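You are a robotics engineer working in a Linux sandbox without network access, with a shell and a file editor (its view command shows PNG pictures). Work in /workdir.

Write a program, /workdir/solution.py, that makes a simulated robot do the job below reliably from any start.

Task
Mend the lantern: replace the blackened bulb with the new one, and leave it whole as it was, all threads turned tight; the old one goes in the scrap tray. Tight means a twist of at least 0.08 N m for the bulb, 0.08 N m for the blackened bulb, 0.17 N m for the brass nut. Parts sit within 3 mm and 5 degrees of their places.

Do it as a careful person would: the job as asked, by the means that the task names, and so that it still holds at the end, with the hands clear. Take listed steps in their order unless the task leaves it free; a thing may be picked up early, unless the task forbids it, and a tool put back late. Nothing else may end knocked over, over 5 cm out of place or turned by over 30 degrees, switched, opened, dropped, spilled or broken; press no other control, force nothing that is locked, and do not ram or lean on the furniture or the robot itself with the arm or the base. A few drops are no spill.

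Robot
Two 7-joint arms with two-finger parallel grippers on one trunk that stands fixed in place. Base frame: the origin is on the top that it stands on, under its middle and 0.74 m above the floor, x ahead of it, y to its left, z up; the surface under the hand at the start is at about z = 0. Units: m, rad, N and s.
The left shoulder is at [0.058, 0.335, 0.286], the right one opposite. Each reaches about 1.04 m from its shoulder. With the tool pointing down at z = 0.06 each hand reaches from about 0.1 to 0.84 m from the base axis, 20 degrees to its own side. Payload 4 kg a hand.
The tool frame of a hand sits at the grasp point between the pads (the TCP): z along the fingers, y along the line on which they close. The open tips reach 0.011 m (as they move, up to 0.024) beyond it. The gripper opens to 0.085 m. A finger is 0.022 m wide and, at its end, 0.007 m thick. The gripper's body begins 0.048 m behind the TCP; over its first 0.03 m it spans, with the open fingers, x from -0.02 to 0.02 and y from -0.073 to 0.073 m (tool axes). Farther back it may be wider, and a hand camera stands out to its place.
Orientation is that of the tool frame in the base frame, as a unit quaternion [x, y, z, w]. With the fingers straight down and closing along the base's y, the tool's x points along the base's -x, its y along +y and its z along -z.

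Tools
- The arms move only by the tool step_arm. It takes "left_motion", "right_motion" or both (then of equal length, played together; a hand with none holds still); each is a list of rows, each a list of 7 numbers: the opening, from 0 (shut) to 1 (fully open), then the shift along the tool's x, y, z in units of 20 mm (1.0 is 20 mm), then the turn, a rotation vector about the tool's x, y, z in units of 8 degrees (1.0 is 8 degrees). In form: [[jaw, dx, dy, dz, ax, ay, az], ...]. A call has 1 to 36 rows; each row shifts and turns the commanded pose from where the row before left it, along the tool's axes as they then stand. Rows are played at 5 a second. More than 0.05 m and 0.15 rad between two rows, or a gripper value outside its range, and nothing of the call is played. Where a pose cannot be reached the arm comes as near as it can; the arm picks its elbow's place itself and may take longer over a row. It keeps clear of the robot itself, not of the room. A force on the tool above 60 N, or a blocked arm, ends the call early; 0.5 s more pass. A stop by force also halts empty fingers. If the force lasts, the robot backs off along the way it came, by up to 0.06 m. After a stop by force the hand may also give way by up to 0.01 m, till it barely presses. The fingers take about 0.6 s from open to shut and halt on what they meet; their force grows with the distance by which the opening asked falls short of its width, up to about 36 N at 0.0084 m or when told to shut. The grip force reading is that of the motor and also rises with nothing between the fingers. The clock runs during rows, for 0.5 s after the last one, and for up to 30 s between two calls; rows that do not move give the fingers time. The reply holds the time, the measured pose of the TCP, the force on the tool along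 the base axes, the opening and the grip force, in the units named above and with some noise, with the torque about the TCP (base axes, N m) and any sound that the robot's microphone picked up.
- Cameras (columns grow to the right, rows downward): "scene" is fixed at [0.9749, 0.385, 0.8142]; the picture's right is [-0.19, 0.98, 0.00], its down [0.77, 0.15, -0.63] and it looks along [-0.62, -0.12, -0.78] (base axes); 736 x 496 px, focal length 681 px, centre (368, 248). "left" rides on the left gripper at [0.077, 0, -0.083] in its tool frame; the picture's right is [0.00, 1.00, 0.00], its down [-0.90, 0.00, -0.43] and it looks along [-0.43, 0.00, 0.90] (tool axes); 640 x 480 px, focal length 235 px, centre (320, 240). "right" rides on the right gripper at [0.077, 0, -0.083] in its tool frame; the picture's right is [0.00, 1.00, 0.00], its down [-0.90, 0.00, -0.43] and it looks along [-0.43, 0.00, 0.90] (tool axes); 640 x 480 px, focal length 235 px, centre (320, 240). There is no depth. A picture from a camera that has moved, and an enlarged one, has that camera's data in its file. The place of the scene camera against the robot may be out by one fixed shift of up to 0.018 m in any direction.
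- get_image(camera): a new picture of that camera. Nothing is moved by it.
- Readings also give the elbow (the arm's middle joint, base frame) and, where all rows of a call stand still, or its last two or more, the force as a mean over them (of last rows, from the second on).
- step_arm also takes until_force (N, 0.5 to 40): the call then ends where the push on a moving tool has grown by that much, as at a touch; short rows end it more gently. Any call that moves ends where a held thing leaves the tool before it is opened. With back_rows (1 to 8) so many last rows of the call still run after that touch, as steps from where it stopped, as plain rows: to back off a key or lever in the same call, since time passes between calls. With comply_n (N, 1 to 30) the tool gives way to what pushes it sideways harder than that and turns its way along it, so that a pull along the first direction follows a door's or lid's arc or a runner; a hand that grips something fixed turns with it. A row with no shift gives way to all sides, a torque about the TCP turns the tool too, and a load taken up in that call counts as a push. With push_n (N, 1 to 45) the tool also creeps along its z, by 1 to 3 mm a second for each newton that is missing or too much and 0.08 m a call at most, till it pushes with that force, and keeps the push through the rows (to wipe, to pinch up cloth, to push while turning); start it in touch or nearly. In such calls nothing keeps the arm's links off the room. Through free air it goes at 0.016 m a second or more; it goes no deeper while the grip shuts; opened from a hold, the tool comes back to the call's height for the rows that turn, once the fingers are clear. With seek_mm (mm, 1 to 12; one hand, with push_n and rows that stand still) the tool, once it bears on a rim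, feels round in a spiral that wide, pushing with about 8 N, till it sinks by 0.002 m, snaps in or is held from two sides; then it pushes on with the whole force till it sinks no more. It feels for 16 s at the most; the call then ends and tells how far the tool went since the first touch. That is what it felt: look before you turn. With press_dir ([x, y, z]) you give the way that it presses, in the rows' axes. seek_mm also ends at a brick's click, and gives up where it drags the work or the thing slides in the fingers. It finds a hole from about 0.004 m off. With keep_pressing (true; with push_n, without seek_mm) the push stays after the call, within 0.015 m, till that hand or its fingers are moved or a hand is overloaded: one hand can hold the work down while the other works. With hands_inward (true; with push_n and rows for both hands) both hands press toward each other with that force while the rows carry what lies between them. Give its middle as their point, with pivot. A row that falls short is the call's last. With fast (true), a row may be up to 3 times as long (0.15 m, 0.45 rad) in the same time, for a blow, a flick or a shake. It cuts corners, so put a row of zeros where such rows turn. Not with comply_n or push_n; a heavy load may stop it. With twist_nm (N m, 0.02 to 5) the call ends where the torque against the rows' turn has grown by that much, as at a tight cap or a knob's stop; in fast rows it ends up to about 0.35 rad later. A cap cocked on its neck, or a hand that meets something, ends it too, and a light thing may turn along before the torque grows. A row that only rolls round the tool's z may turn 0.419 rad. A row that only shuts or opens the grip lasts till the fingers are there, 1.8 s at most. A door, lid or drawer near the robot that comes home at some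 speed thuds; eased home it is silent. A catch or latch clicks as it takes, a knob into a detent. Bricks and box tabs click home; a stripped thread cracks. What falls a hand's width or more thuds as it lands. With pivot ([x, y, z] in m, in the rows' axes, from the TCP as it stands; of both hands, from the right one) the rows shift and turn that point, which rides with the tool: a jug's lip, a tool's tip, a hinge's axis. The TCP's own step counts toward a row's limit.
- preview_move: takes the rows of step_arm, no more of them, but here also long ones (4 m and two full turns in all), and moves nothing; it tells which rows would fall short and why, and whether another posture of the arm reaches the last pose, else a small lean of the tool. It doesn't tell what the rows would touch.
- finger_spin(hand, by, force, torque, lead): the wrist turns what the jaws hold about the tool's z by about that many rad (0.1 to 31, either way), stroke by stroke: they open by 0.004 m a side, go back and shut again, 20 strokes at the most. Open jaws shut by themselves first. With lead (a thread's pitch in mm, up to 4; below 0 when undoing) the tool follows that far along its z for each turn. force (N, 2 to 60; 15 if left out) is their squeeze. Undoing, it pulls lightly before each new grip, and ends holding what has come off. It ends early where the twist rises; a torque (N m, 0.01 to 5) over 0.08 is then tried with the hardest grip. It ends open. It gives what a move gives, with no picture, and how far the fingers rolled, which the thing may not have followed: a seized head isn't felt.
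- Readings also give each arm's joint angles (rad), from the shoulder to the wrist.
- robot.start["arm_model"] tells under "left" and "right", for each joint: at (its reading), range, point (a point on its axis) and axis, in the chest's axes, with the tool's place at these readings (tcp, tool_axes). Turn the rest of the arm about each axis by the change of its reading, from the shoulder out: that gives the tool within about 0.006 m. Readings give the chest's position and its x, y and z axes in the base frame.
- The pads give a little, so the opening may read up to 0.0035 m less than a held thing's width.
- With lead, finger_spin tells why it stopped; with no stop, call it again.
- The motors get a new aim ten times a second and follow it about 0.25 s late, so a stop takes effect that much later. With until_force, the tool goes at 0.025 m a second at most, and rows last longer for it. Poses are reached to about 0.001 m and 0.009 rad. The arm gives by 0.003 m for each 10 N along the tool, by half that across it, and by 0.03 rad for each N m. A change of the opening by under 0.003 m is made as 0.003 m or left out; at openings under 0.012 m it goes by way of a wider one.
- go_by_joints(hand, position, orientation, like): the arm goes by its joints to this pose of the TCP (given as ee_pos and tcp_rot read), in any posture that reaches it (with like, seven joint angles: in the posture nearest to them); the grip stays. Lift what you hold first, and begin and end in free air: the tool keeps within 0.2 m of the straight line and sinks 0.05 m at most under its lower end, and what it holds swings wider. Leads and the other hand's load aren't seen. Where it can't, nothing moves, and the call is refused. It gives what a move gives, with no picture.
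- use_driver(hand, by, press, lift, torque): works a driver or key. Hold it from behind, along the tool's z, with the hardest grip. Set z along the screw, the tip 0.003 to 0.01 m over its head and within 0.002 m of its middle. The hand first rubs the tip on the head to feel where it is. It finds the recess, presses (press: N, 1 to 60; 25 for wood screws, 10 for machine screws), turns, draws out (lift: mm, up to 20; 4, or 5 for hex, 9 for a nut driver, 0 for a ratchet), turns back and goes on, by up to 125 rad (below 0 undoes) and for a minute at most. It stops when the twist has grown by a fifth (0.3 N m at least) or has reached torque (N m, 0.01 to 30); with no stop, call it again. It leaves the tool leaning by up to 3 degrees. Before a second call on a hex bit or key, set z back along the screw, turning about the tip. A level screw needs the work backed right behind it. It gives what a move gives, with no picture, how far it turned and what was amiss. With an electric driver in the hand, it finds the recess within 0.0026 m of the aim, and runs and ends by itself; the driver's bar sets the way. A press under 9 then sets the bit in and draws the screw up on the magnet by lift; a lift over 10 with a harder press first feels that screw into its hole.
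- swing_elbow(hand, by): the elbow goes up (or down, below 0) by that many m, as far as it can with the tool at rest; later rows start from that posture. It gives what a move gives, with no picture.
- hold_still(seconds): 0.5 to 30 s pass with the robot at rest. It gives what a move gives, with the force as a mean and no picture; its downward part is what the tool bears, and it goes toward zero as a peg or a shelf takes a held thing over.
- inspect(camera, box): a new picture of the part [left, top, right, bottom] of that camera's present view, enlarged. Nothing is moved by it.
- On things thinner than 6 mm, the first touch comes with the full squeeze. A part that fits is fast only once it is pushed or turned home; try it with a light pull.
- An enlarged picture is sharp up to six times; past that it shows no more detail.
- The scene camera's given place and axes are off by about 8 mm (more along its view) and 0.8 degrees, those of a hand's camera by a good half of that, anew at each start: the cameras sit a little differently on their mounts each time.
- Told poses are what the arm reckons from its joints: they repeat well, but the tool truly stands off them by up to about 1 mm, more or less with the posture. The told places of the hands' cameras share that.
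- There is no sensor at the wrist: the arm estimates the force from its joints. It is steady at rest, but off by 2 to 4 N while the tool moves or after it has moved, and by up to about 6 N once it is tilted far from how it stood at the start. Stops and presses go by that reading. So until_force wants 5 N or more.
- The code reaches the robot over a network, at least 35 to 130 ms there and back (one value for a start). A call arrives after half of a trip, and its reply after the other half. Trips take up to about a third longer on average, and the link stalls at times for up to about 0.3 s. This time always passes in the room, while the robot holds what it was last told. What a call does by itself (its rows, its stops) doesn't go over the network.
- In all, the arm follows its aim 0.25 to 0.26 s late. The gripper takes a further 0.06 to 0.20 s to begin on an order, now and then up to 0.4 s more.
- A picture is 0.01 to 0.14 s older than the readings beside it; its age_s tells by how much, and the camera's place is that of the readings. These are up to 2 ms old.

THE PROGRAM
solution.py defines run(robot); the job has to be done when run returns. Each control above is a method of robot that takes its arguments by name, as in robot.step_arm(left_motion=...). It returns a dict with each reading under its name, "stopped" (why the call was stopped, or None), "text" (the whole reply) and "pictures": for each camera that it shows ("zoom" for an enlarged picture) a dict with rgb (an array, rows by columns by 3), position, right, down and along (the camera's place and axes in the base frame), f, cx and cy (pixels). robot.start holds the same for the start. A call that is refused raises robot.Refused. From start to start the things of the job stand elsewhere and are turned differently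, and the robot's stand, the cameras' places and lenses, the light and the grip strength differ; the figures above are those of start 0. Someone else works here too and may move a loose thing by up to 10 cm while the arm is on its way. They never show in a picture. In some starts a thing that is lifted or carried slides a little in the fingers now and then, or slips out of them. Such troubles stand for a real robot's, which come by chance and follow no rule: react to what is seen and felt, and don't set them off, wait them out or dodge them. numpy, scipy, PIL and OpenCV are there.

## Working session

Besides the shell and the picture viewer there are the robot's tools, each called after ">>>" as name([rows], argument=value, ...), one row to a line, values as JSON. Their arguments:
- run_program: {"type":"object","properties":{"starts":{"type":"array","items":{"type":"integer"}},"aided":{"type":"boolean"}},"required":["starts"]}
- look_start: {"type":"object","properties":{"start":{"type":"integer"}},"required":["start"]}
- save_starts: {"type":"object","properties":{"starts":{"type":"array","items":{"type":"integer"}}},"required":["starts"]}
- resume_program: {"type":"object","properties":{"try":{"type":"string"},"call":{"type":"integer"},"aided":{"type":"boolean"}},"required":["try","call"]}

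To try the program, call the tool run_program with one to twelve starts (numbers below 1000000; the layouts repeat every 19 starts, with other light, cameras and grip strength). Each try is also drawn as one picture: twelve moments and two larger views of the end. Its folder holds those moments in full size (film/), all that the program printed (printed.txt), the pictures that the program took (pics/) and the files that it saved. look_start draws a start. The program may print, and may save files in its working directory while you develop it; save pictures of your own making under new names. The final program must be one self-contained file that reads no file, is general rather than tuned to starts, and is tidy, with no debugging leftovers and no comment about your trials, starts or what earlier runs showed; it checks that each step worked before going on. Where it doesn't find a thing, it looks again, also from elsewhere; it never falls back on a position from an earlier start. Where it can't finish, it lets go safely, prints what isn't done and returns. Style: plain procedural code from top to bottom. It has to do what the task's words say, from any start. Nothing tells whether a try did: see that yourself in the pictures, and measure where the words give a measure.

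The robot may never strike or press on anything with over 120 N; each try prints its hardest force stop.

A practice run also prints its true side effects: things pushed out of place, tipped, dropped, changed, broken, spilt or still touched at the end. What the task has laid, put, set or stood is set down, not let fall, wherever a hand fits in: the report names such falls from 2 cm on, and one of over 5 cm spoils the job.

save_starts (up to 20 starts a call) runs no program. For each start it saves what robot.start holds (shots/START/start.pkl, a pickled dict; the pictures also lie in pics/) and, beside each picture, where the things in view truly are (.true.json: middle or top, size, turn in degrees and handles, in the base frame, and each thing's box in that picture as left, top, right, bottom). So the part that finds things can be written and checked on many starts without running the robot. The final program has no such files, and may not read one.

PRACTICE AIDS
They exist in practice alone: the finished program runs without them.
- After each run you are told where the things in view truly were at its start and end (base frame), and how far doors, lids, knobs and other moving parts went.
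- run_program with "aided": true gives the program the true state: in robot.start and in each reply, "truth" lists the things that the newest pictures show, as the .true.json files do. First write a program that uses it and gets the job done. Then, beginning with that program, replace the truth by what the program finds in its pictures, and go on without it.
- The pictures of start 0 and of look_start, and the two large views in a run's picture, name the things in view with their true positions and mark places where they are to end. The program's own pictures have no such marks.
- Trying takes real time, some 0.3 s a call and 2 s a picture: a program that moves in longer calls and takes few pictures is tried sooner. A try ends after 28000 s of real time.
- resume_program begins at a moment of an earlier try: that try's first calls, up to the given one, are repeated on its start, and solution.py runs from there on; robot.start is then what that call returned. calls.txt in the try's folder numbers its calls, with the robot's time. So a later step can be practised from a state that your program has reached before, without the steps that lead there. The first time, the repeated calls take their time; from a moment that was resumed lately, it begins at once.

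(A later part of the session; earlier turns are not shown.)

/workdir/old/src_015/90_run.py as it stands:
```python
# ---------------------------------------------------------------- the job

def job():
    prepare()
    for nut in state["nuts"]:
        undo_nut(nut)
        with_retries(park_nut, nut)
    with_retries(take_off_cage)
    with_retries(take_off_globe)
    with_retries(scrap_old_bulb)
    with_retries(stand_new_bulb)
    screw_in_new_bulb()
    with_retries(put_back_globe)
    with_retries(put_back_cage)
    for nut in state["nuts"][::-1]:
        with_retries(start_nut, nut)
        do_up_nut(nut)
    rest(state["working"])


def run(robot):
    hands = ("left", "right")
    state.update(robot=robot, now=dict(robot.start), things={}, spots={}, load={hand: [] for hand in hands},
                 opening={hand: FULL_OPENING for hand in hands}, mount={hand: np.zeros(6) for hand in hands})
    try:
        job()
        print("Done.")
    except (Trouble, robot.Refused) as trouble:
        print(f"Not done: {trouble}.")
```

```bash
cd /workdir && cat src/50_common.py src/60_nuts.py
```

```text
# ---------------------------------------------------------------- holding and placing

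def grip(hand, opening, width, load):
    """Shut on a thing of this width; load is the room it takes up, in the tool's frame."""
    if not -0.004 < set_opening(hand, opening) - width < 0.007:
        raise Slipped(f"the {hand} hand missed its grip")
    state["load"][hand] = [load]


def let_go(hand, opening):
    state["load"][hand] = []
    set_opening(hand, opening)


def close_in(hand, place, axes):
    """Bring the open fingers down round a thing."""
    move(hand, at_height(place, pose(hand)[0][2]), axes)
    if move(hand, place, axes, until_force=8):
        rise(hand, 0.03)
        raise Slipped(f"the {hand} hand came down on something")


def feel_down(hand, depth):
    """Sink gently till something is touched; the tool's height there."""
    if not rise(hand, -depth, longest=0.002, until_force=6):
        raise Slipped(f"the {hand} hand felt nothing under it")
    return pose(hand)[0][2]


def lower_into(hand, place, axes, rim, spacing):
    """Lower the held thing into its seat at this pose; while it lands on the rim, try round about.

    The search goes widest along the pads, for that is the way in which a thing swings between them.
    """
    def land(offset):
        over = min(landings, default=place[2] + 0.008) + rim + 0.003
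        rise(hand, over - pose(hand)[0][2], longest=0.005)
        for _ in range(3):
            if gap(pose(hand)[0], place + offset) > 0.0003:
                move(hand, at_height(place + offset, over), axes)
        return feel_down(hand, over - place[2] + 0.012)

    if move(hand, place + (rim + 0.011) * UP, axes, until_force=8):
        raise Misfit("a part catches on the way to its seat")
    across = unit(heading_of(axes[:, 1]))
    steps = sorted(((a + b % 2 / 2, 0.87 * b) for a in range(-5, 5) for b in range(-2, 3)), key=lambda s: np.hypot(s[0], 2 * s[1]))
    offsets = [spacing * (a * np.cross(across, UP) + b * across) for a, b in steps[:31]]
    landings = []
    for offset in offsets:
        landings.append(land(offset))
        if min(landings) < place[2] + 0.45 * rim or np.ptp(landings) > 0.6 * rim:
            if landings[-1] < min(landings) + 0.3 * rim or land(offsets[np.argmin(landings)]) < min(landings) + 0.3 * rim:
                return
    raise Misfit("a part does not go into its seat")


def with_retries(step, *arguments):
    """Do a step, and begin it anew each time that a grip fails."""
    for _ in range(5):
        try:
            return step(*arguments)
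        except Slipped as slip:
            print(f"Trying again: {slip}.")
            command("hold_still", seconds=1.0)
    raise Trouble("a grip fails again and again")


def roomy(hand, poses, opening, without=(), margins=(0.02, 0.01, 0.004)):
    """Those poses at which the hand touches nothing, the ones with most room first."""
    poses, points, found = list(poses), hand_points(opening), []
    for margin in margins:
        heights = height_map(margin, without)
        clear = [headroom(heights, hand, points, *each) > 0.002 for each in poses]
        found += [each for each, ok in zip(poses, clear) if ok]
        poses = [each for each, ok in zip(poses, clear) if not ok]
    return found


def headings_near(hand, count=12):
    """Headings all round, those nearest to the hand's own first."""
    turns = sorted((wrap(2 * np.pi * i / count) for i in range(count)), key=abs)
    return [heading_and_swing(pose(hand)[1])[0] + turn for turn in turns]


def look_from_above(hand, middle, z, reach=None):
    """Look with the camera as nearly straight over middle as the arm gets, and the tool at the height z."""
    poses = [(at_height(middle, z) + 0.077 * unit(heading), attitude(heading)) for heading in headings_near(hand)]
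    poses += [(within_reach(hand, at_height(middle, z)), attitude(heading)) for heading in headings_near(hand, 4)]
    travel_to_any(hand, roomy(hand, poses, state["opening"][hand], margins=[0.012]))
    return look(hand, None if reach is None else middle, reach)


def near_robot(points):
    """Which points lie by an arm's stand or under the hand that waits."""
    stands = np.minimum(gap(points, shoulder("left")), gap(points, shoulder("right")))
    return (stands < 0.06) | (gap(points, waiting_pose(state["helper"])[0]) < 0.1)


def parking_spots(hand, radius):
    """Places with this much bare table round them and out of the way of the work, the best first."""
    grid, bare = state["table"]
    columns, rows = map_cells(grid.reshape(-1, 3)).T
    free = bare & ~near_robot(grid) & (height_map(0.008)[rows, columns] == 0).reshape(bare.shape)
    room, away = ndimage.distance_transform_edt(free) * MAP_CELL - radius, gap(grid, shoulder(hand))
    score = 1 + 5 * np.minimum(room, 0.035) + np.minimum(gap(grid, state["lantern"]), 0.28) - 0.5 * away
    for spot in state["spots"].values():
        score += np.minimum(gap(grid, spot), 0.2)
    return peaks(score * (room > 0) * (away > 0.3) * (away < 0.67), grid, 0, 0.04, 8)


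def waiting_pose(hand):
    """High up and drawn in, on the side where the hand began."""
    bearing = heading_of(state["robot"].start[f"{hand}_ee_pos"] - shoulder(hand))
    return at_height(shoulder(hand) + 0.32 * unit(bearing), 0.38), attitude(bearing + np.pi)


def withdraw(hand):
    place, axes = waiting_pose(hand)
    travel_to_any(hand, [(place, axes), *((place, attitude(heading)) for heading in headings_near(hand, 4))])


def step_aside(hand):
    """Stretch the arm out low along the table, so that the other hand can work close by its shoulder."""
    turn = np.radians(-20 if hand == "right" else 20)
    bearings = [state["outward"] + each for each in (turn, 2 * turn, 0.0)]
    travel_to_any(hand, [(at_height(shoulder(hand) + 0.62 * unit(each), 0.22), attitude(each + np.pi)) for each in bearings])


def take_turn(hand):
    """Make this hand the one that works at the lantern."""
    if state["working"] != hand:
        (withdraw if hand == state["main"] else step_aside)(state["working"])
        state["working"] = hand


def lantern_stands(stage):
    state["stage"] = stage
    state["things"]["lantern"] = [(circle(state["lantern"], radius), top) for radius, top in STAGES[stage]]


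def over_lantern(hand):
    return gap(pose(hand)[0], state["lantern"]) < 0.06


# ---------------------------------------------------------------- getting to know the table

def find_lantern():
    """Choose the hand that does most of the work and bring it over the lantern."""
    for hand in ("left", "right"):
        rise(hand, max(0.0, 0.36 - pose(hand)[0][2]))
    for _ in range(2):
        scene = mounted(command("get_image", camera="scene")["pictures"]["scene"], np.zeros(6))
        for guess in dishes_in(scene, np.array([0.3, 0.0, 0.0]), 0.8):
            hand, other = sorted(("left", "right"), key=lambda each: gap(shoulder(each), guess))
            state.update(main=hand, working=hand, helper=other)
            withdraw(other)
            for turn in np.radians([150, 90, 210, 270]):
                axes = attitude(heading_of(guess - shoulder(hand)) + turn)
                if not try_travel(hand, within_reach(hand, at_height(guess, 0.35)), axes):
                    continue
                guess = (dishes_in(look(hand), guess, 0.35) or [guess])[0]
                middle = at_height(guess, NUT_TOP)
                tops = [top for top, _ in nuts_in(look(hand, middle, 0.12), middle, 0.1)]
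                if len(tops) == 2 and abs(gap(*tops) - 2 * STUD_RADIUS) < 0.012:
                    return note_lantern(tops)
    raise Trouble("the lantern is not to be seen")


def note_lantern(tops):
    state["tops"] = sorted(tops, key=np.linalg.norm)
    state["lantern"] = at_height(np.mean(tops, axis=0), 0.0)
    state["outward"] = heading_of(state["tops"][1] - state["tops"][0])
    state["things"]["dish"] = [(circle(state["lantern"], DISH_RADIUS + 0.001), DISH_TOP),
                               (circle(state["lantern"], 0.088), NUT_TOP)]
    lantern_stands("cage")


def calibrate(hand):
    """Sight both nuts from several sides and heights to learn how the hand's camera sits."""
    middle, sightings = at_height(state["lantern"], NUT_TOP), []
    for z, turn in ((0.34, 90), (0.24, 90), (0.24, 180), (0.24, 270), (0.34, 270), (0.28, 225), (0.28, 135), (0.3, 45)):
        if len(sightings) < 9 and try_travel(hand, within_reach(hand, at_height(middle, z)), attitude(state["outward"] + np.radians(turn))):
            view = look(hand, middle, 0.1)
            for index, top in enumerate(state["tops"]):
                sightings += [(view, index, project(view, seen)) for seen, _ in nuts_in(view, top, 0.025)[:1]]
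    if len(sightings) >= 6:
        state["mount"][hand], tops, misfit = solve_mount(sightings, state["tops"])
        if misfit < 0.0006:
            return tops
    raise Trouble(f"the {hand} camera does not see the nuts well enough")


def survey():
    """Map the bare table and what stands on it, looking from more places until tray and new bulb are found."""
    hand, lantern, outward = state["main"], state["lantern"], state["outward"]
    views = []
    for out, aside, turn in ((0, 0, 270), (0, 0, 90), (0.33, 0, 90), (0.33, 0, 270), (0.2, -0.15, 180), (0.45, 0.1, 180)):
        place = within_reach(hand, at_height(lantern + out * unit(outward) + aside * unit(outward + np.pi / 2), 0.35))
        if try_travel(hand, place, attitude(outward + np.radians(turn))):
            views.append(look(hand))
        if len(views) >= 3 and note_table(views):
            return
    raise Trouble("the tray or the new bulb is not to be seen")


def note_table(views):
    """Note what these pictures show of the table; true if the tray and the new bulb are among it."""
    lantern = state["lantern"]
    grid = level_grid(lantern, 0.7, 0.0, MAP_CELL)
    bare = np.any([bare_table_in(view, grid) for view in views], axis=0)
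    labels, _ = ndimage.label(~bare)
    state["table"] = grid, bare | (np.bincount(labels.ravel())[labels] * MAP_CELL ** 2 < 0.0004)
    state["things"]["leaflet"] = leaflet_in(views, lantern)
    note_coloured_things(views[-1])
    trays = [tray for tray in (tray_in(view, lantern, 0.6) for view in views) if tray is not None]
    whites = [spot for view in views[::-1] for spot in white_things_in(view, lantern, 0.55) if on_open_table(spot)]
    if trays and whites:
        state["tray"] = trays[-1]
        note_spot("bulb", whites[0])
    return bool(trays and whites)


def note_coloured_things(view):
    state["things"]["coloured"] = [(patch, TRAY_TOP) for patch in coloured_things_in(view, state["lantern"], 0.55)]


def note_spot(name, spot):
    radius, top = ON_TABLE[name]
    state["spots"][name] = at_height(spot, 0.0)
    state["things"][name] = [(circle(spot, radius), top)]


def forget_spot(name):
    state["spots"].pop(name, None)
    state["things"].pop(name, None)


def on_open_table(spot):
    """Whether there is table about this spot, and neither the leaflet nor the robot on it."""
    grid, bare = state["table"]
    column, row = map_cells([spot])[0]
    covered = height_map(0.01, ["dish", "coloured", *state["spots"]])[row, column] > 0
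    return bare[gap(grid, spot) < 0.07].mean() > 0.1 and not covered and not near_robot(spot)


def prepare():
    find_lantern()
    note_lantern(calibrate(state["main"]))
    survey()
    state["nuts"] = [plan_nut(top) for top in state["tops"]]


# ---------------------------------------------------------------- the nuts

def stance(top, heading):
    """The leaning pose whose fingertips hold the nut with this top, beside the cage."""
    axes = attitude(heading, NUT_LEAN)
    return top - 0.005 * UP - NUT_DEPTH * axes[:, 2], axes


def plan_nut(top):
    """The hand that turns a nut, the headings it sweeps between, and where the nut waits on the dish."""
    outward = heading_of(top - state["lantern"])
    for hand in (state["main"], state["helper"]):
        bearing = heading_of(top - shoulder(hand))
        for side in sorted((1, -1), key=lambda each: np.cos(outward + each * NUT_SWEEP.mean() - bearing)):
            near, far = outward + side * NUT_SWEEP
            if all(arm_spans(hand, *stance(top, heading)) for heading in (near, far)):
                waiting = at_height(state["lantern"] + 0.074 * unit(outward + side * np.radians(38)), NUT_TOP - TAB_THICKNESS)
                return dict(hand=hand, stud=top, near=near, far=far, waiting=waiting, radius=NUT_RADIUS, height=0.0)
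    raise Trouble("a nut is out of reach")


def see_nut(nut, guess, reach=0.01):
    """The nut's top as the hand sees it near a guess; its size in the picture gives its distance."""
    for _ in range(2):
        view = look(nut["hand"], guess, reach + 0.018)
        for top, radius in nuts_in(view, guess, reach):
            return view["place"] + (top - view["place"]) * nut["radius"] / radius, top, radius
    raise Slipped("a nut is not where it should be")


def on_stud(nut):
    return nut["stud"] + nut["height"] * UP


def measure_nut(nut):
    """How far the nut stands over its tight place."""
    move(nut["hand"], *stance(on_stud(nut), nut["far"]), NUT_CLEAR)
    top = see_nut(nut, on_stud(nut))[0]
    if gap(top, nut["stud"]) > 0.003:
        raise Slipped("a nut is off its stud")
    nut["height"] = float(np.clip(top[2] - NUT_TOP, 0, NUT_THREAD))
    return top[2] - NUT_TOP


def stroke_nut(nut, way, count):
    """Turn the nut by gripping, sweeping and going back open; way is 1 to undo it and -1 to do it up."""
    hand, headings = nut["hand"], np.linspace(*sorted((nut["near"], nut["far"]))[::way], 4)
    sweep = [stance(on_stud(nut), heading) for heading in headings]
    stroke = [(*each, NUT_GRIP) for each in sweep] + [(*each, NUT_CLEAR) for each in sweep[::-1]]
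    for first in range(0, count, 4):
        move(hand, *sweep[0], NUT_CLEAR)
        follow(hand, stroke * min(4, count - first), start=sweep[0])


def roll_nut(nut, way, count):
    """Spin the loose nut by drawing one pad along it and the other one back, a sixth of a turn at most each time."""
    hand, (place, axes) = nut["hand"], stance(on_stud(nut), nut["near"])
    out, aside = unit(nut["near"]), 0.0034 * way * unit(nut["near"] + np.pi / 2)
    corners = [(0.009, -1), (0.003, -1), (-0.003, -1), (-0.003, 1), (0.003, 1), (0.009, 1)]
    loop, home = [(place + a * out + b * aside, axes, NUT_ROLL) for a, b in corners], place + 0.009 * out
    move(hand, place, axes, NUT_CLEAR)
    for first in range(0, count, 5):
        move(hand, home, axes, NUT_ROLL)
        follow(hand, loop * min(5, count - first) + [(home, axes, NUT_ROLL)], start=(home, axes))
    move(hand, place, axes, NUT_CLEAR)


def grip_nut(nut):
    grip(nut["hand"], NUT_GRIP, 2 * NUT_RADIUS, lattice((-0.013, -0.013, 0.012), (0.013, 0.013, 0.032)))


def lifts_off(nut):
    """Pull lightly at the held nut; if it is still on its thread, let it go."""
    hand = nut["hand"]
    start = pose(hand)[0]
    if not rise(hand, 0.005, longest=0.0013, until_force=8) and pose(hand)[0][2] > start[2] + 0.003:
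        return True
    let_go(hand, NUT_CLEAR)
    del nut["lying"]
    return False


def reach_round_nut(nut):
    """Bring the open fingers down round the nut on its stud."""
    hand = nut["hand"]
    let_go(hand, NUT_CLEAR)
    travel(hand, *stance(on_stud(nut), nut["far"]), above=0.03)
    close_in(hand, *stance(see_nut(nut, on_stud(nut))[1], nut["far"]))


def undo_nut(nut):
    """Turn the nut off its thread; it ends in the fingers just over its stud, or lies loose there."""
    hand = nut["hand"]
    if not state["mount"][hand].any():
        nut["stud"] = min(calibrate(hand), key=lambda top: gap(top, nut["stud"]))
    reach_round_nut(nut)
    if nut["height"] == 0:
        _, nut["stud"], nut["radius"] = see_nut(nut, nut["stud"])
    stroke_nut(nut, 1, 4)
    measure_nut(nut)
    for _ in range(4):
        if nut["height"] < NUT_THREAD - 0.002:
            roll_nut(nut, 1, int(5.5 * (NUT_THREAD - 0.001 - nut["height"]) / NUT_PITCH))
            measure_nut(nut)
    for _ in range(12):
        stroke_nut(nut, 1, int(np.clip(16 * (NUT_THREAD - nut["height"]) / NUT_PITCH + 2, 4, 32)))
        nut["lying"] = on_stud(nut)
        measure_nut(nut)
        move(hand, *stance(on_stud(nut), nut["far"]))
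        grip_nut(nut)
        if lifts_off(nut):
            return
    raise Trouble("a nut does not come off")


def stance_at(nut, top):
    """A stance for the nut anywhere on the dish, with the camera beside the cage's knob."""
    headings = heading_of(top - state["lantern"]) + np.radians([21, -21])
    return stance(top, min(headings, key=lambda heading: abs(wrap(heading - (nut["near"] + nut["far"]) / 2))))


def fetch_nut(nut):
    """Find the loose nut where it was last, or near there, and take hold of it."""
    hand = nut["hand"]
    let_go(hand, NUT_CLEAR)
    for above, reach in ((0.03, 0.02), (0.09, 0.06)):
        travel(hand, *stance_at(nut, nut["lying"]), above=above)
        try:
            nut["lying"] = see_nut(nut, nut["lying"], reach)[0]
            break
        except Slipped:
            continue
    travel(hand, *stance_at(nut, nut["lying"]), above=0.02)
    nut["lying"] = see_nut(nut, nut["lying"])[0]
    close_in(hand, *stance_at(nut, nut["lying"]))
    grip_nut(nut)
    if gap(nut["lying"], nut["stud"]) < 0.003 and not lifts_off(nut):
        raise Slipped("a nut is on its thread")


def carry_nut(nut, place, axes):
    """Take the held nut over the stud and the knob to a height above a pose."""
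    hand = nut["hand"]
    over = stance(nut["stud"] + (NUT_THREAD + 0.014) * UP, 0.0)[0][2]
    try:
        rise(hand, over - pose(hand)[0][2], longest=0.008)
        move(hand, at_height(place, over), axes)
    finally:
        nut["lying"] = at_height(pose(hand)[0] + NUT_DEPTH * pose(hand)[1][:, 2], NUT_TOP)


def park_nut(nut):
    """Lay the held nut on the dish."""
    hand = nut["hand"]
    carry_nut(nut, *stance_at(nut, nut["waiting"]))
    feel_down(hand, 0.032)
    let_go(hand, NUT_CLEAR)
    rise(hand, 0.03)
    nut["lying"] = see_nut(nut, nut["waiting"])[0]


def start_nut(nut):
    """Fetch the nut from the dish and set it on its stud."""
    hand = nut["hand"]
    fetch_nut(nut)
    nut["height"] = NUT_THREAD
    place, axes = stance(on_stud(nut), nut["far"])
    carry_nut(nut, place, axes)
    held = see_nut(nut, on_stud(nut) + pose(hand)[0] - place)[0] - pose(hand)[0]
    try:
        lower_into(hand, on_stud(nut) - held, axes, 0.003, 0.0009)
    except Misfit:
        park_nut(nut)
        raise
    let_go(hand, NUT_CLEAR)
    for _ in range(4):
        stroke_nut(nut, -1, 12)
        if measure_nut(nut) < NUT_THREAD - 0.001:
            del nut["lying"]
            return
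    raise Slipped("a nut does not take its thread")


def tighten_nut(nut):
    """Stroke on until the twist has risen in three strokes running."""
    hand, (first, last) = nut["hand"], sorted((nut["near"], nut["far"]), reverse=True)
    firm = 0
    for _ in range(40):
        move(hand, *stance(on_stud(nut), first), NUT_CLEAR)
        set_opening(hand, NUT_GRIP - 0.004)
        sweep = [(*stance(on_stud(nut), heading), NUT_GRIP - 0.004) for heading in np.linspace(first, last, 7)[1:]]
        firm = firm + 1 if follow(hand, sweep, twist_nm=0.3) else 0
        set_opening(hand, NUT_CLEAR)
        if firm == 3:
            return
    raise Trouble("a nut does not get tight")


def do_up_nut(nut):
    for _ in range(5):
        roll_nut(nut, -1, int(7 * nut["height"] / NUT_PITCH) + 2)
        if measure_nut(nut) < 0.0005:
            break
    tighten_nut(nut)
    if measure_nut(nut) > 0.001:
        raise Trouble("a nut jams above its seat")
    rise(nut["hand"], 0.04)


def take_off_nut(index):
    nut = state["nuts"][index]
    take_turn(nut["hand"])
    (fetch_nut if "lying" in nut else undo_nut)(nut)
    park_nut(nut)


def put_back_nut(index):
    nut = state["nuts"][index]
    take_turn(nut["hand"])
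    (start_nut if "lying" in nut else reach_round_nut)(nut)
    do_up_nut(nut)
```

```bash
cd /workdir && cat src/70_parts.py src/90_run.py; cat dev/build.sh; ls dev; cat dev/sh2.sh
```

```text
# ---------------------------------------------------------------- the cage and the globe

def grip_cage(hand):
    grip(hand, CAGE_GRIP, KNOB_WIDTH, lattice((-0.045, -0.078, 0.02), (0.045, 0.078, CAGE_HOLD)))
    forget_spot("cage")


def grip_globe(hand):
    grip(hand, GLOBE_GRIP, 2 * GLOBE_RADIUS, lattice((-0.027, -0.027, 0.0), (0.027, 0.027, GLOBE_HOLD)))
    forget_spot("globe")


def leave(hand, name):
    """Open the hand, and note that the cage or the globe now stands under it."""
    let_go(hand, CAGE_CLEAR if name == "cage" else GLOBE_CLEAR)
    if over_lantern(hand):
        lantern_stands(name)
    else:
        note_spot(name, pose(hand)[0])
        state[f"{name} heading"] = heading_and_swing(pose(hand)[1])[0]
    rise(hand, 0.05)


def set_aside(hand, name):
    """Lift the held cage or globe off and stand it on the table; where it slips out over the table, it stays."""
    hold, opening, under = (CAGE_HOLD, CAGE_CLEAR, "globe") if name == "cage" else (GLOBE_HOLD, GLOBE_CLEAR, "bulb")
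    try:
        if over_lantern(hand):
            if rise(hand, 0.018, longest=0.003, until_force=15):
                raise Trouble(f"the {name} sticks")
            rise(hand, 0.17 + hold - pose(hand)[0][2], longest=0.015)
            lantern_stands(under)
        spots = parking_spots(hand, ON_TABLE[name][0] + 0.008)
        poses = [(at_height(spot, hold), attitude(heading)) for spot in spots for heading in headings_near(hand, 4)]
        travel_to_any(hand, roomy(hand, poses, opening, margins=[0.012]), above=CLEARANCE)
        feel_down(hand, CLEARANCE + 0.015)
    except Slipped:
        if over_lantern(hand):
            leave(hand, name)
            raise
    leave(hand, name)


def take_off_cage():
    hand = state["main"]
    take_turn(hand)
    let_go(hand, CAGE_CLEAR)
    place = at_height(state["lantern"], DISH_FLOOR + CAGE_HOLD)
    along, across = ([(place, attitude(state["outward"] + np.radians(turn))) for turn in turns] for turns in ((90, 270), (180, 0)))
    close_in(hand, *travel_to_any(hand, along, above=0.03))
    try:
        grip_cage(hand)
        set_aside(hand, "cage")
    except Slipped:
        # A cage that has fallen back may stand askew: nudge its knob to the middle from the other two sides.
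        let_go(hand, CAGE_CLEAR)
        place, axes = travel_to_any(hand, across, above=0.03)
        close_in(hand, place + 0.008 * UP, axes)
        set_opening(hand, KNOB_WIDTH + 0.003)
        raise


def take_off_globe():
    hand = state["main"]
    let_go(hand, GLOBE_CLEAR)
    place = at_height(state["lantern"], DISH_FLOOR + GLOBE_HOLD)
    close_in(hand, *travel_to_any(hand, [(place, attitude(heading)) for heading in headings_near(hand, 4)], above=0.05))
    grip_globe(hand)
    set_aside(hand, "globe")


def find_globe(hand):
    """The middle of the standing globe, measured from straight above."""
    spot = at_height(state["spots"]["globe"], GLOBE_SHOULDER)
    for reach in (0.04, 0.13, 0.04, 0.04, 0.2, 0.04, 0.04):
        view = look_from_above(hand, spot, 0.16 if reach < 0.1 else 0.24, reach + 0.04)
        fits = [fit_circle(view, guess, GLOBE_RADIUS, lambda colours: -brightness(colours), 0.003)
                for guess in globes_in(view, spot, reach)]
        for middle, radius, seen in sorted(fits, key=lambda fit: -fit[2])[:1]:
            if seen > 0.5 and abs(radius - GLOBE_RADIUS) < 0.0015:
                moved, spot = gap(middle, spot), middle
                note_spot("globe", spot)
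                if moved < 0.008 and reach < 0.1:
                    return spot
    raise Trouble("the globe is not to be seen")


def put_back_globe():
    hand = state["main"]
    if state["stage"] == "globe":
        take_off_globe()
    let_go(hand, GLOBE_CLEAR)
    place = at_height(find_globe(hand), GLOBE_HOLD)
    poses = roomy(hand, [(place, attitude(heading)) for heading in headings_near(hand)], GLOBE_CLEAR, ["globe"])
    close_in(hand, *travel_to_any(hand, poses, above=0.05))
    grip_globe(hand)
    place = at_height(state["lantern"], DISH_FLOOR + GLOBE_HOLD)
    try:
        rise(hand, 0.02, longest=0.004)
        poses = [(place, attitude(heading)) for heading in headings_near(hand, 4)]
        lower_into(hand, *travel_to_any(hand, poses, above=0.115), 0.006, 0.002)
    except Slipped as slip:
        (set_aside if isinstance(slip, Misfit) else leave)(hand, "globe")
        raise
    leave(hand, "globe")


def find_cage(hand):
    """The middle of the standing cage and the heading from which the fingers close along its tabs."""
    spot, heading = at_height(state["spots"]["cage"], TAB_THICKNESS / 2), state["cage heading"]
    for reach in (0.02, 0.13, 0.02, 0.02, 0.2, 0.02, 0.02):
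        place = within_reach(hand, at_height(spot, 0.175 if reach < 0.1 else 0.28))
        travel_to_any(hand, [(place, attitude(heading + turn)) for turn in (0, np.pi)])
        view = look(hand, spot, reach + 0.085)
        found = cage_in(view, spot, reach)
        if found:
            holes = tab_holes_in(view, *found)
            spot, tabs = (at_height(np.mean(holes, axis=0), spot[2]), heading_of(holes[1] - holes[0])) if holes else found
            heading += wrap(2 * (tabs + np.pi / 2 - heading)) / 2
            note_spot("cage", spot)
            if holes and reach < 0.1:
                return spot, heading
    raise Trouble("the cage is not to be seen")


def cage_in_hand(hand):
    """Where the middle of the held cage's foot is in the tool's frame, and how its tabs are turned there."""
    place, axes = pose(hand)
    guess = place + (CAGE_HOLD - TAB_THICKNESS / 2) * axes[:, 2]
    view = look(hand, guess, 0.095)
    found = cage_in(view, guess, 0.015)
    holes = found and tab_holes_in(view, *found)
    if not holes:
        raise Misfit("the cage does not hang as it should")
    twist = wrap(2 * (heading_of(holes[1] - holes[0]) - heading_of(axes[:, 1]))) / 2
    return axes.T @ (np.mean(holes, axis=0) - place), twist


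def put_back_cage():
    hand = state["main"]
    if state["stage"] == "cage":
        take_off_cage()
    let_go(hand, CAGE_CLEAR)
    spot, heading = find_cage(hand)
    close_in(hand, *travel_to_any(hand, [(at_height(spot, CAGE_HOLD), attitude(heading + turn)) for turn in (0, np.pi)], above=0.03))
    grip_cage(hand)
    seat = at_height(state["lantern"], DISH_FLOOR + TAB_THICKNESS / 2)
    try:
        rise(hand, 0.02, longest=0.004)
        foot, twist = cage_in_hand(hand)
        attitudes = [attitude(state["outward"] + turn - twist) for turn in (np.pi / 2, -np.pi / 2)]
        lower_into(hand, *travel_to_any(hand, [(seat - axes @ foot, axes) for axes in attitudes], above=0.125), 0.012, 0.0014)
    except Slipped as slip:
        (set_aside if isinstance(slip, Misfit) else leave)(hand, "cage")
        raise
    leave(hand, "cage")


# ---------------------------------------------------------------- the bulbs

def reach_round_bulb(hand, foot):
    """Bring the open fingers down round the glass of the bulb that stands in the socket."""
    let_go(hand, BULB_CLEAR + 0.004)
    place = at_height(state["lantern"], foot + BULB_HOLD)
    close_in(hand, *travel_to_any(hand, [(place, attitude(heading)) for heading in headings_near(hand, 4)], above=0.04))


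def spin_bulb(hand, foot, way, outcome, **options):
    """Turn the bulb in the socket, in (way 1) or out (way -1), till the wrist tells of this outcome."""
    reach_round_bulb(hand, foot)
    for _ in range(7):
        reply = command("finger_spin", hand=hand, by=way * 3.4 * np.pi, lead=way * 1000 * BULB_PITCH, **options)
        foot = pose(hand)[0][2] - BULB_HOLD
        if outcome in reply["text"]:
            return foot
        if reply["stopped"] or gap(pose(hand)[0], state["lantern"]) > 0.003 or not BULB_SEATED - 0.002 < foot < BULB_LOOSE + 0.002:
            let_go(hand, BULB_CLEAR + 0.004)
            straighten(hand)
            reach_round_bulb(hand, np.clip(foot, BULB_SEATED, BULB_LOOSE))
    raise Trouble("a bulb turns without end in the socket")


def unscrew_old_bulb(hand):
    spin_bulb(hand, BULB_SEATED, -1, "still held")
    grip(hand, BULB_GRIP, 2 * BULB_RADIUS, lattice((-0.015, -0.015, 0.0), (0.015, 0.015, BULB_HOLD)))
    if rise(hand, 0.025, longest=0.004, until_force=12):
        raise Trouble("the blackened bulb sticks in the socket")
    lantern_stands("socket")


def find_tray(hand):
    for z in (0.2, 0.3, 0.3):
        view = look_from_above(hand, state["tray"].mean(0), z)
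        tray = tray_in(view, state["tray"].mean(0), 0.3)
        if tray is not None:
            state["tray"] = tray
            state["things"]["tray"] = [(tray, TRAY_TOP)]
            return view
    raise Trouble("the tray is not to be seen")


def tray_poses():
    """Poses that hold the bulb aslant with its foot on the floor of the tray."""
    corners = state["tray"]
    length = heading_of(max(corners[1] - corners[0], corners[2] - corners[1], key=np.linalg.norm))
    for lean in np.radians([54, 42]):
        middle = at_height(corners.mean(0), TRAY_FLOOR + BULB_LENGTH / 2 * np.cos(lean) + 0.005 * np.sin(lean))
        for turn in np.radians([0, 180, 22, -22, 158, 202, 45, -45, 135, 225, 70, -70, 110, 250]):
            axes = attitude(length + turn, lean)
            yield middle - (BULB_HOLD - BULB_LENGTH / 2) * axes[:, 2], axes


def scrap_old_bulb():
    hand = state["main"]
    unscrew_old_bulb(hand)
    find_tray(hand)
    place, _ = travel_to_any(hand, roomy(hand, tray_poses(), BULB_CLEAR, ["coloured", "tray"]), above=0.03)
    move(hand, place, longest=0.003, until_force=6)
    let_go(hand, BULB_CLEAR)
    rise(hand, 0.06)
    find_tray(hand)


def find_bulb(hand):
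    """The middle of the lying bulb's glass, measured from straight above, and the heading of its tip."""
    spot = at_height(state["spots"].get("bulb", pose(hand)[0]), BULB_RADIUS)
    for reach in (0.14, 0.14, 0.3, 0.3):
        view = look_from_above(hand, spot, 0.2 if reach < 0.2 else 0.33)
        for guess in filter(on_open_table, white_things_in(view, spot, reach)):
            note_spot("bulb", guess)
            for _ in range(2):
                found = bulb_in(look_from_above(hand, guess, 0.13, 0.075), guess)
                if found is None:
                    break
                if gap(found[0], guess) < 0.012:
                    return found
                guess = found[0]
    raise Trouble("the new bulb is not to be seen")


def bulb_grips(hand, glass, heading, slants, rolls):
    """Free poses that take the lying bulb by its glass; a slant is a side for the camera and a lean toward the tip."""
    points, poses = np.vstack([hand_points(BULB_CLEAR), hand_points(2 * BULB_RADIUS)]), []
    for roll in np.radians(rolls):
        for side, lean in slants:
            axes = turned(roll * unit(heading)) @ attitude(heading + np.pi * (side < 0), side * np.radians(lean))
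            place = glass - 0.003 * unit(heading) - (tip_reach(2 * BULB_RADIUS) - 0.008) * axes[:, 2]
            lift = max(0.0, 0.003 - (place + points @ axes.T)[:, 2].min()) / -axes[2, 2]
            if lift < 0.005 and arm_spans(hand, place, axes):
                poses.append((place - lift * axes[:, 2], axes))
    return roomy(hand, poses, BULB_CLEAR, ["bulb"])


def handy_grips(hand, glass, heading):
    """Grips from which the bulb can be stood in the socket with the hand clear of the dish."""
    return bulb_grips(hand, glass, heading, [(-1, 30), (1, 45), (1, 35)], [0, 10, -10])


def pick_new_bulb(hand):
    """Take hold of the lying bulb; where its foot is in the tool's frame, and the way to its tip."""
    let_go(hand, BULB_CLEAR)
    glass, heading = find_bulb(hand)
    slants = [(side, lean) for lean in (0, 15, -15, 30, -30, 45, -45) for side in (1, -1)]
    grips = handy_grips(hand, glass, heading) + bulb_grips(hand, glass, heading, slants, [0, 12, -12, 24, -24])
    place, axes = travel_to_any(hand, grips, above=0.04)
    if not white_things_in(look(hand, glass, 0.06), glass, 0.012):
        raise Slipped("the new bulb has been moved")
    close_in(hand, place, axes)
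    place, axes = pose(hand)
    foot = axes.T @ (glass - (BULB_LENGTH - BULB_GLASS / 2) * unit(heading) - place) * [1, 0, 1]
    way = axes.T @ unit(heading) * [1, 0, 1]
    ball = lattice((-0.012,) * 3, (0.012,) * 3)
    grip(hand, BULB_GRIP, 2 * BULB_RADIUS, np.vstack([ball + foot + s * way for s in (0.012, 0.04, 0.067)]))
    forget_spot("bulb")
    return foot, way


def lay_new_bulb(hand, lying, way):
    """Lay the held bulb on the table as it lay in this pose, but where and how it is easy to take."""
    poses = []
    for spot in parking_spots(hand, 0.06)[:4]:
        for heading in heading_of(spot - shoulder(hand)) + np.radians([45, -45, 0, 90, -90]):
            if any(not strains_wrist(hand, *each) for each in handy_grips(hand, at_height(spot, BULB_RADIUS), heading)):
                poses.append((at_height(spot, lying[0][2]), turned((heading - heading_of(lying[1] @ way)) * UP) @ lying[1]))
    travel_to_any(hand, roomy(hand, poses, BULB_CLEAR), above=CLEARANCE)
    feel_down(hand, CLEARANCE + 0.005)
    let_go(hand, BULB_CLEAR)
    note_spot("bulb", pose(hand)[0])
    rise(hand, 0.05)


def stand_new_bulb():
    """Take the new bulb up, turn it upright and stand it in the socket."""
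    hand, seat = state["main"], at_height(state["lantern"], BULB_LOOSE)
    foot, way = pick_new_bulb(hand)
    lying, lean = pose(hand), np.arctan2(way[0], -way[2])
    poses = [(seat - axes @ foot, axes) for axes in (attitude(heading, lean) for heading in headings_near(hand, 18))]
    rise(hand, 0.02, longest=0.004)
    try:
        if abs(lean) > np.radians(65):
            raise Misfit("the new bulb has to be laid where it is easier to take")
        place, axes = travel_to_any(hand, roomy(hand, poses, BULB_CLEAR, ["lantern"]), above=0.045)
        lower_into(hand, place, axes, SOCKET_TOP - BULB_LOOSE, 0.002)
    except Misfit:
        lay_new_bulb(hand, lying, way)
        raise
    let_go(hand, BULB_CLEAR)
    rise(hand, 0.07)
    lantern_stands("bulb")


def screw_in_new_bulb():
    hand = state["main"]
    if spin_bulb(hand, BULB_LOOSE, 1, "torque asked for", torque=0.25) > BULB_SEATED + 0.005:
        raise Trouble("the new bulb jams above its seat")
    let_go(hand, BULB_CLEAR + 0.004)
    rise(hand, 0.05)


# ---------------------------------------------------------------- the job

def stand_clear():
    """Set down whatever is still held, and take the hand away."""
    hand = state["working"]
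    try:
        if state["load"][hand]:
            rise(hand, -pose(hand)[0][2], until_force=6)
        let_go(hand, min(FULL_OPENING, float(reading(hand, "gripper_width")) + 0.012))
        withdraw(hand)
    except (Trouble, state["robot"].Refused) as trouble:
        print(f"The {hand} hand may not be clear: {trouble}.")


def run(robot):
    hands = ("left", "right")
    state.update(robot=robot, now=dict(robot.start), things={}, spots={}, working="left", load={hand: [] for hand in hands},
                 opening={hand: FULL_OPENING for hand in hands}, mount={hand: np.zeros(6) for hand in hands})
    to_do = [("finding the parts", prepare),
             ("taking off the near nut", take_off_nut, 0),
             ("taking off the far nut", take_off_nut, 1),
             ("taking off the cage", take_off_cage),
             ("taking off the globe", take_off_globe),
             ("laying the blackened bulb in the tray", scrap_old_bulb),
             ("standing the new bulb in the socket", stand_new_bulb),
             ("screwing the new bulb tight", screw_in_new_bulb),
             ("putting back the globe", put_back_globe),
             ("putting back the cage", put_back_cage),
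             ("screwing the far nut tight", put_back_nut, 1),
             ("screwing the near nut tight", put_back_nut, 0)]
    try:
        while to_do:
            with_retries(*to_do[0][1:])
            del to_do[0]
        print("The lantern is mended.")
    except (Trouble, robot.Refused) as trouble:
        print(f"Stopped: {trouble}. Not done: {', '.join(step[0] for step in to_do)}.")
    stand_clear()
#!/bin/sh
cd /workdir; cat src/*.py > solution.py; [ "$1" = final ] || cat dev/devlog.py >> solution.py; python3 -m pyflakes solution.py 2>/dev/null; python3 -c "import solution"; wc -l solution.py
build.sh
devlog.py
ed.py
kin.py
last.sh
lib0.py
lib1.py
lib2.py
mont.py
probe.sh
probe_head.py
resume.py
sh2.sh
show.sh
stance.py
t1.py
util.py
#!/bin/sh
# sh2.sh dir step [width]: compact view
/workdir/dev/show.sh $1 "$2" 400 | sed 's/F\[[^]]*\] M[-0-9.]* //; s/ q\[[^]]*\]//; s/ (\(left\|right\) hand)//; s/no reach.*(row/no reach (row/' | cut -c1-${3:-150}
```

```bash
cd /workdir && cat dev/devlog.py dev/t1.py dev/show.sh; ls runs | tail -14; ls runs/021_start1 | head -30; ls runs/021_start1/pics | wc -l
```

```text
# ---- development log
import inspect as _inspect, pickle as _pickle, traceback as _tb
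np.set_printoptions(precision=4, suppress=True, linewidth=220)
LOG = open("log.txt", "w")
def log(*a): print(*a, file=LOG, flush=True)
def truth(name): return [t for t in state["now"].get("truth", []) if t["name"] == name and "centre" in t]
_command = command
_seen = {}
def _who(): return "<".join([f.function for f in _inspect.stack()[2:8] if f.function not in ("follow", "move", "rise", "run", "job", "<module>", "wrapped", "with_retries")][:3])
def swivel(h):
    p, R = pose(h); w = p - 0.31 * R[:, 2] - shoulder(h); w /= np.linalg.norm(w)
    side = np.cross(UP, w); side /= np.linalg.norm(side); e = reading(h, "elbow") - shoulder(h)
    return np.degrees(np.arctan2(e @ side, e @ np.cross(w, side)))
def command(control, **arguments):
    reply = _command(control, **arguments)
    state["calls"] = state.get("calls", 0) + 1
    if control in ("inspect", "get_image"):
        s = "%d pic" % state["calls"]; p, R = pose(state.get("last", "left"))
    else:
        hands = [h for h in ("left", "right") if h + "_motion" in arguments or arguments.get("hand") == h] or [state.get("last", "left")]
        h = state["last"] = hands[0]
        p, R = pose(h); y, sw = heading_and_swing(R)
        s = "%d %s %s t%.0f %s y%.0f l%.0f F%s M%.2f w%.1f/%.0f" % (state["calls"], _who()[:50], h[0], reply["clock"], " ".join("%.1f" % x for x in p * 1000), np.degrees(wrap(y)), np.degrees(np.linalg.norm(sw)), np.round(reply[h + "_force"]).astype(int), reply[h + "_moment"][2], reply[h + "_gripper_width"] * 1000, reply[h + "_finger_force"])
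        s += " e%.0f" % swivel(h)
        if control != "step_arm" or _who().startswith("try_travel"): s += " q%s" % reading(h, "joint angles").round(1)
        ex = [l for l in reply["text"].split("\n") if not l.startswith(("left_", "right_", "chest", "clock", "left joints", "right joints"))]
        if ex: s += " !" + "|".join(ex).replace("; the commanded pose now lies on the row's line, as far along as the tool got", "").replace("the force on the tool changed by as much as was asked", "force").replace("; the commanded pose is now the measured one", "").replace("stopped in ", "")
    count = {}
    for t in reply.get("truth", []):
        if "centre" not in t: continue
        k = t["name"].split()[-1] if t["name"] != "blackened bulb" else "old"
        if k == "nut": k += str(count.setdefault(k, 0)); count["nut"] += 1
        v = (t["centre"], t["yaw"], t["tilt"])
        if k in _seen and _seen[k] != v:
            c = np.array(t["centre"]); s += " {%s %s y%d t%d" % (k, (c * 1000).round().astype(int), t["yaw"], t["tilt"])
            if np.linalg.norm(c - p) < 0.1: s += " hand%s" % (R.T @ (c - p) * 1000).round(1)
            s += "}"
        _seen[k] = v
    log(s)
    return reply
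def in_reach(hand, poses):
    rows = rows_along(pose(hand), [(*each, state["opening"][hand]) for each in poses], longest=9, widest=9)
    text = state["robot"].preview_move(**{f"{hand}_motion": rows})["text"]; r = "every row is in reach" in text
    state["calls"] = state.get("calls", 0) + 1
    if not r: log("%d no reach" % state["calls"], _who(), poses[-1][0], "y%.0f" % np.degrees(heading_and_swing(poses[-1][1])[0]), "top %.3f" % max(p[0][2] for p in poses), "n%d" % len(rows), reading(hand, "joint angles").round(1), text.replace("\n", "|")[:300])
    return r
def _short(x):
    if isinstance(x, (list, tuple)): return "(" + ", ".join(_short(e) for e in x) + ")"
    if isinstance(x, (float, np.floating)): return "%.5f" % x
    return str(x).replace("\n", "")
def _wrap(name):
    f = globals()[name]
    def wrapped(*a, **k):
        try: r = f(*a, **k)
        except Trouble as e:
            log("  RAISE", name, repr(e)); raise
        log("  =", name, _short(r)[:200]); return r
    globals()[name] = wrapped
def _step(name):
    f = globals()[name]
    def wrapped(*a, **k):
        log("## %s at call %d t%.0f" % (name, state.get("calls", 0), state["now"]["clock"]))
        keep = {k: v for k, v in state.items() if k not in ("robot", "now")}
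        keep["start"] = {k: v for k, v in state["robot"].start.items() if k != "truth"}
        _pickle.dump(keep, open("state_%03d_%s.pkl" % (state.get("calls", 0), name), "wb"))
        try: return f(*a, **k)
        except Trouble as e:
            log("  RAISE", name, repr(e), [x.name for x in _tb.extract_tb(e.__traceback__)][-4:]); raise
    globals()[name] = wrapped
for _n in "solve_mount see_nut measure_nut lifts_off spin_bulb find_globe find_cage cage_in_hand find_bulb pick_new_bulb".split():
    if _n in globals(): _wrap(_n)
for _n in "prepare take_off_nut put_back_nut take_off_cage take_off_globe scrap_old_bulb stand_new_bulb screw_in_new_bulb put_back_globe put_back_cage".split():
    if _n in globals(): _step(_n)
import glob,pickle,json,sys,warnings
sys.path.insert(0,'/workdir/dev')
for f in sorted(glob.glob('/workdir/src/[0-4]*.py')): exec(open(f).read())
from util import pic
np.set_printoptions(precision=2,suppress=True,linewidth=200)
A=np.array([0.3889,0.2475,0]);B=np.array([0.2475,-0.3889,0])
def lant(s): return (A,np.radians(45)) if s%19 in (0,6) else (B,np.radians(-45))
#!/bin/sh
# show.sh dir step [width]: the log of one step without the routine lines
awk -v s="$2" '/^## /{on=($2 ~ s)} on' /workdir/runs/$1/log.txt | grep -v "^[0-9]* pic$" | grep -v "^[0-9]* \(try_travel\|stroke_nut\|roll_nut\|measure_nut\)[^{!]*$" | sed 's/<[a-z_<]*//' | cut -c1-${3:-170}
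019_start5
020_start5
021_start1
021_start10
021_start13
021_start14
021_start15
021_start18
021_start3
021_start4
021_start5
021_start6
021_start7
021_start8
calls.txt
film
film.png
log.txt
pics
printed.txt
solution.py
state_000_prepare.pkl
state_033_take_off_nut.pkl
state_116_take_off_nut.pkl
state_180_take_off_cage.pkl
state_197_take_off_globe.pkl
state_213_scrap_old_bulb.pkl
state_243_stand_new_bulb.pkl
state_270_stand_new_bulb.pkl
86
```

```bash
cd /workdir && for s in 15 18 4; do echo == $s; cat runs/021_start$s/printed.txt | head -20; done; dev/sh2.sh 021_start18 "stand_new_bulb" 170 | head -90
```

```text
== 15
Trying again: the left hand lost what it held.
Trying again: a nut is on its thread.
The lantern is mended.
== 18
Trying again: the right hand came down on something.
Trying again: a part does not go into its seat.
The lantern is mended.
== 4
The lantern is mended.
## stand_new_bulb at call 251 t639
252 set_opening r t640 518.9 -488.2 199.6 y26 l0 w46.0/0 e14
  = find_bulb ([ 0.3541 -0.7256  0.0165], -1.79558)
265 close_in r t648 352.6 -729.6 68.6 y77 l30 w46.0/0 e3
266 close_in r t650 353.0 -730.1 29.5 y77 l30 w46.0/0 e3
267 set_opening r t652 353.4 -730.2 29.5 y77 l30 w32.8/26 e3 {bulb [ 357 -714   16] y-115 t91 hand[-7.6  0.  20. ]}
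  = pick_new_bulb ([-0.0429  0.      0.0398], [ 0.8657 -0.     -0.5005])
268 stand_new_bulb r t654 353.6 -730.2 50.1 y77 l30 w32.8/25 e3 {bulb [ 357 -714   37] y-116 t91 hand[-7.8  0.3 19.6]}
270 try_travel r t655 353.2 -730.0 99.0 y77 l30 w32.8/25 e3 {bulb [ 357 -714   86] y-114 t91 hand[-7.8 -0.2 19.5]}
271 try_travel r t659 250.3 -375.9 184.2 y77 l60 w32.8/25 e18 {bulb [ 247 -389  168] y77 t1 hand[-7.3  0.4 19.8]}
272 try_travel r t660 250.8 -377.5 172.3 y77 l60 w32.8/25 e19 {bulb [ 248 -390  156] y77 t1 hand[-7.7 -0.  19.3]}
273 lower_into r t661 250.4 -376.4 153.2 y78 l60 w32.8/25 e19 {bulb [ 248 -389  137] y78 t1 hand[-7.6 -0.4 19.2]}
274 land r t662 250.5 -376.4 154.2 y78 l60 w32.8/24 e19 {bulb [ 248 -389  138] y78 t1 hand[-7.6 -0.3 19.2]}
275 feel_down r t665 250.3 -376.2 124.9 y78 l60 w32.8/25 e21 !row 17: force {bulb [ 247 -389  108] y78 t0 hand[-8.   0.5 19.9]}
276 set_opening r t666 250.3 -376.2 124.9 y78 l60 w45.5/0 e21
277 stand_new_bulb r t667 250.6 -376.7 194.8 y78 l60 w45.5/0 e18
```

```bash
cd /workdir && grep -n "^## \|RAISE" runs/021_start18/log.txt | cut -c1-160; echo; grep -n "^## \|RAISE" runs/021_start4/log.txt | cut -c1-160; echo; grep -n "^## \|RAISE" runs/021_start15/log.txt | cut -c1-160
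```

```text
1:## prepare at call 0 t0
26:## take_off_nut at call 33 t31
123:## take_off_nut at call 121 t243
202:## take_off_cage at call 189 t438
218:## take_off_globe at call 206 t469
233:## scrap_old_bulb at call 222 t500
259:## stand_new_bulb at call 251 t639
284:## screw_in_new_bulb at call 277 t667
296:## put_back_globe at call 288 t778
307:  RAISE put_back_globe Slipped('the right hand came down on something') ['wrapped', 'put_back_globe', 'close_in']
309:## put_back_globe at call 300 t790
342:## put_back_cage at call 337 t827
512:  RAISE put_back_cage Misfit('a part does not go into its seat') ['wrapped', 'put_back_cage', 'lower_into']
514:## put_back_cage at call 509 t1044
537:## put_back_nut at call 532 t1071
655:## put_back_nut at call 640 t1285

1:## prepare at call 0 t0
26:## take_off_nut at call 33 t31
113:## take_off_nut at call 114 t217
186:## take_off_cage at call 176 t382
202:## take_off_globe at call 193 t414
217:## scrap_old_bulb at call 209 t446
242:## stand_new_bulb at call 237 t586
268:## screw_in_new_bulb at call 264 t620
281:## put_back_globe at call 276 t734
304:## put_back_cage at call 300 t768
328:## put_back_nut at call 324 t799
424:## put_back_nut at call 411 t1002

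1:## prepare at call 0 t0
26:## take_off_nut at call 33 t34
115:## take_off_nut at call 113 t213
190:## take_off_cage at call 177 t392
206:## take_off_globe at call 194 t424
221:## scrap_old_bulb at call 210 t455
245:## stand_new_bulb at call 236 t597
392:## screw_in_new_bulb at call 384 t801
404:## put_back_globe at call 395 t913
423:## put_back_cage at call 415 t943
450:## put_back_nut at call 442 t976
543:## put_back_nut at call 526 t1174
579:  RAISE put_back_nut Slipped('the left hand lost what it held') ['lower_into', 'land', 'move', 'follow']
581:## put_back_nut at call 562 t1214
599:  RAISE put_back_nut Slipped('a nut is on its thread') ['wrapped', 'put_back_nut', 'start_nut', 'fetch_nut']
601:## put_back_nut at call 579 t1230
```

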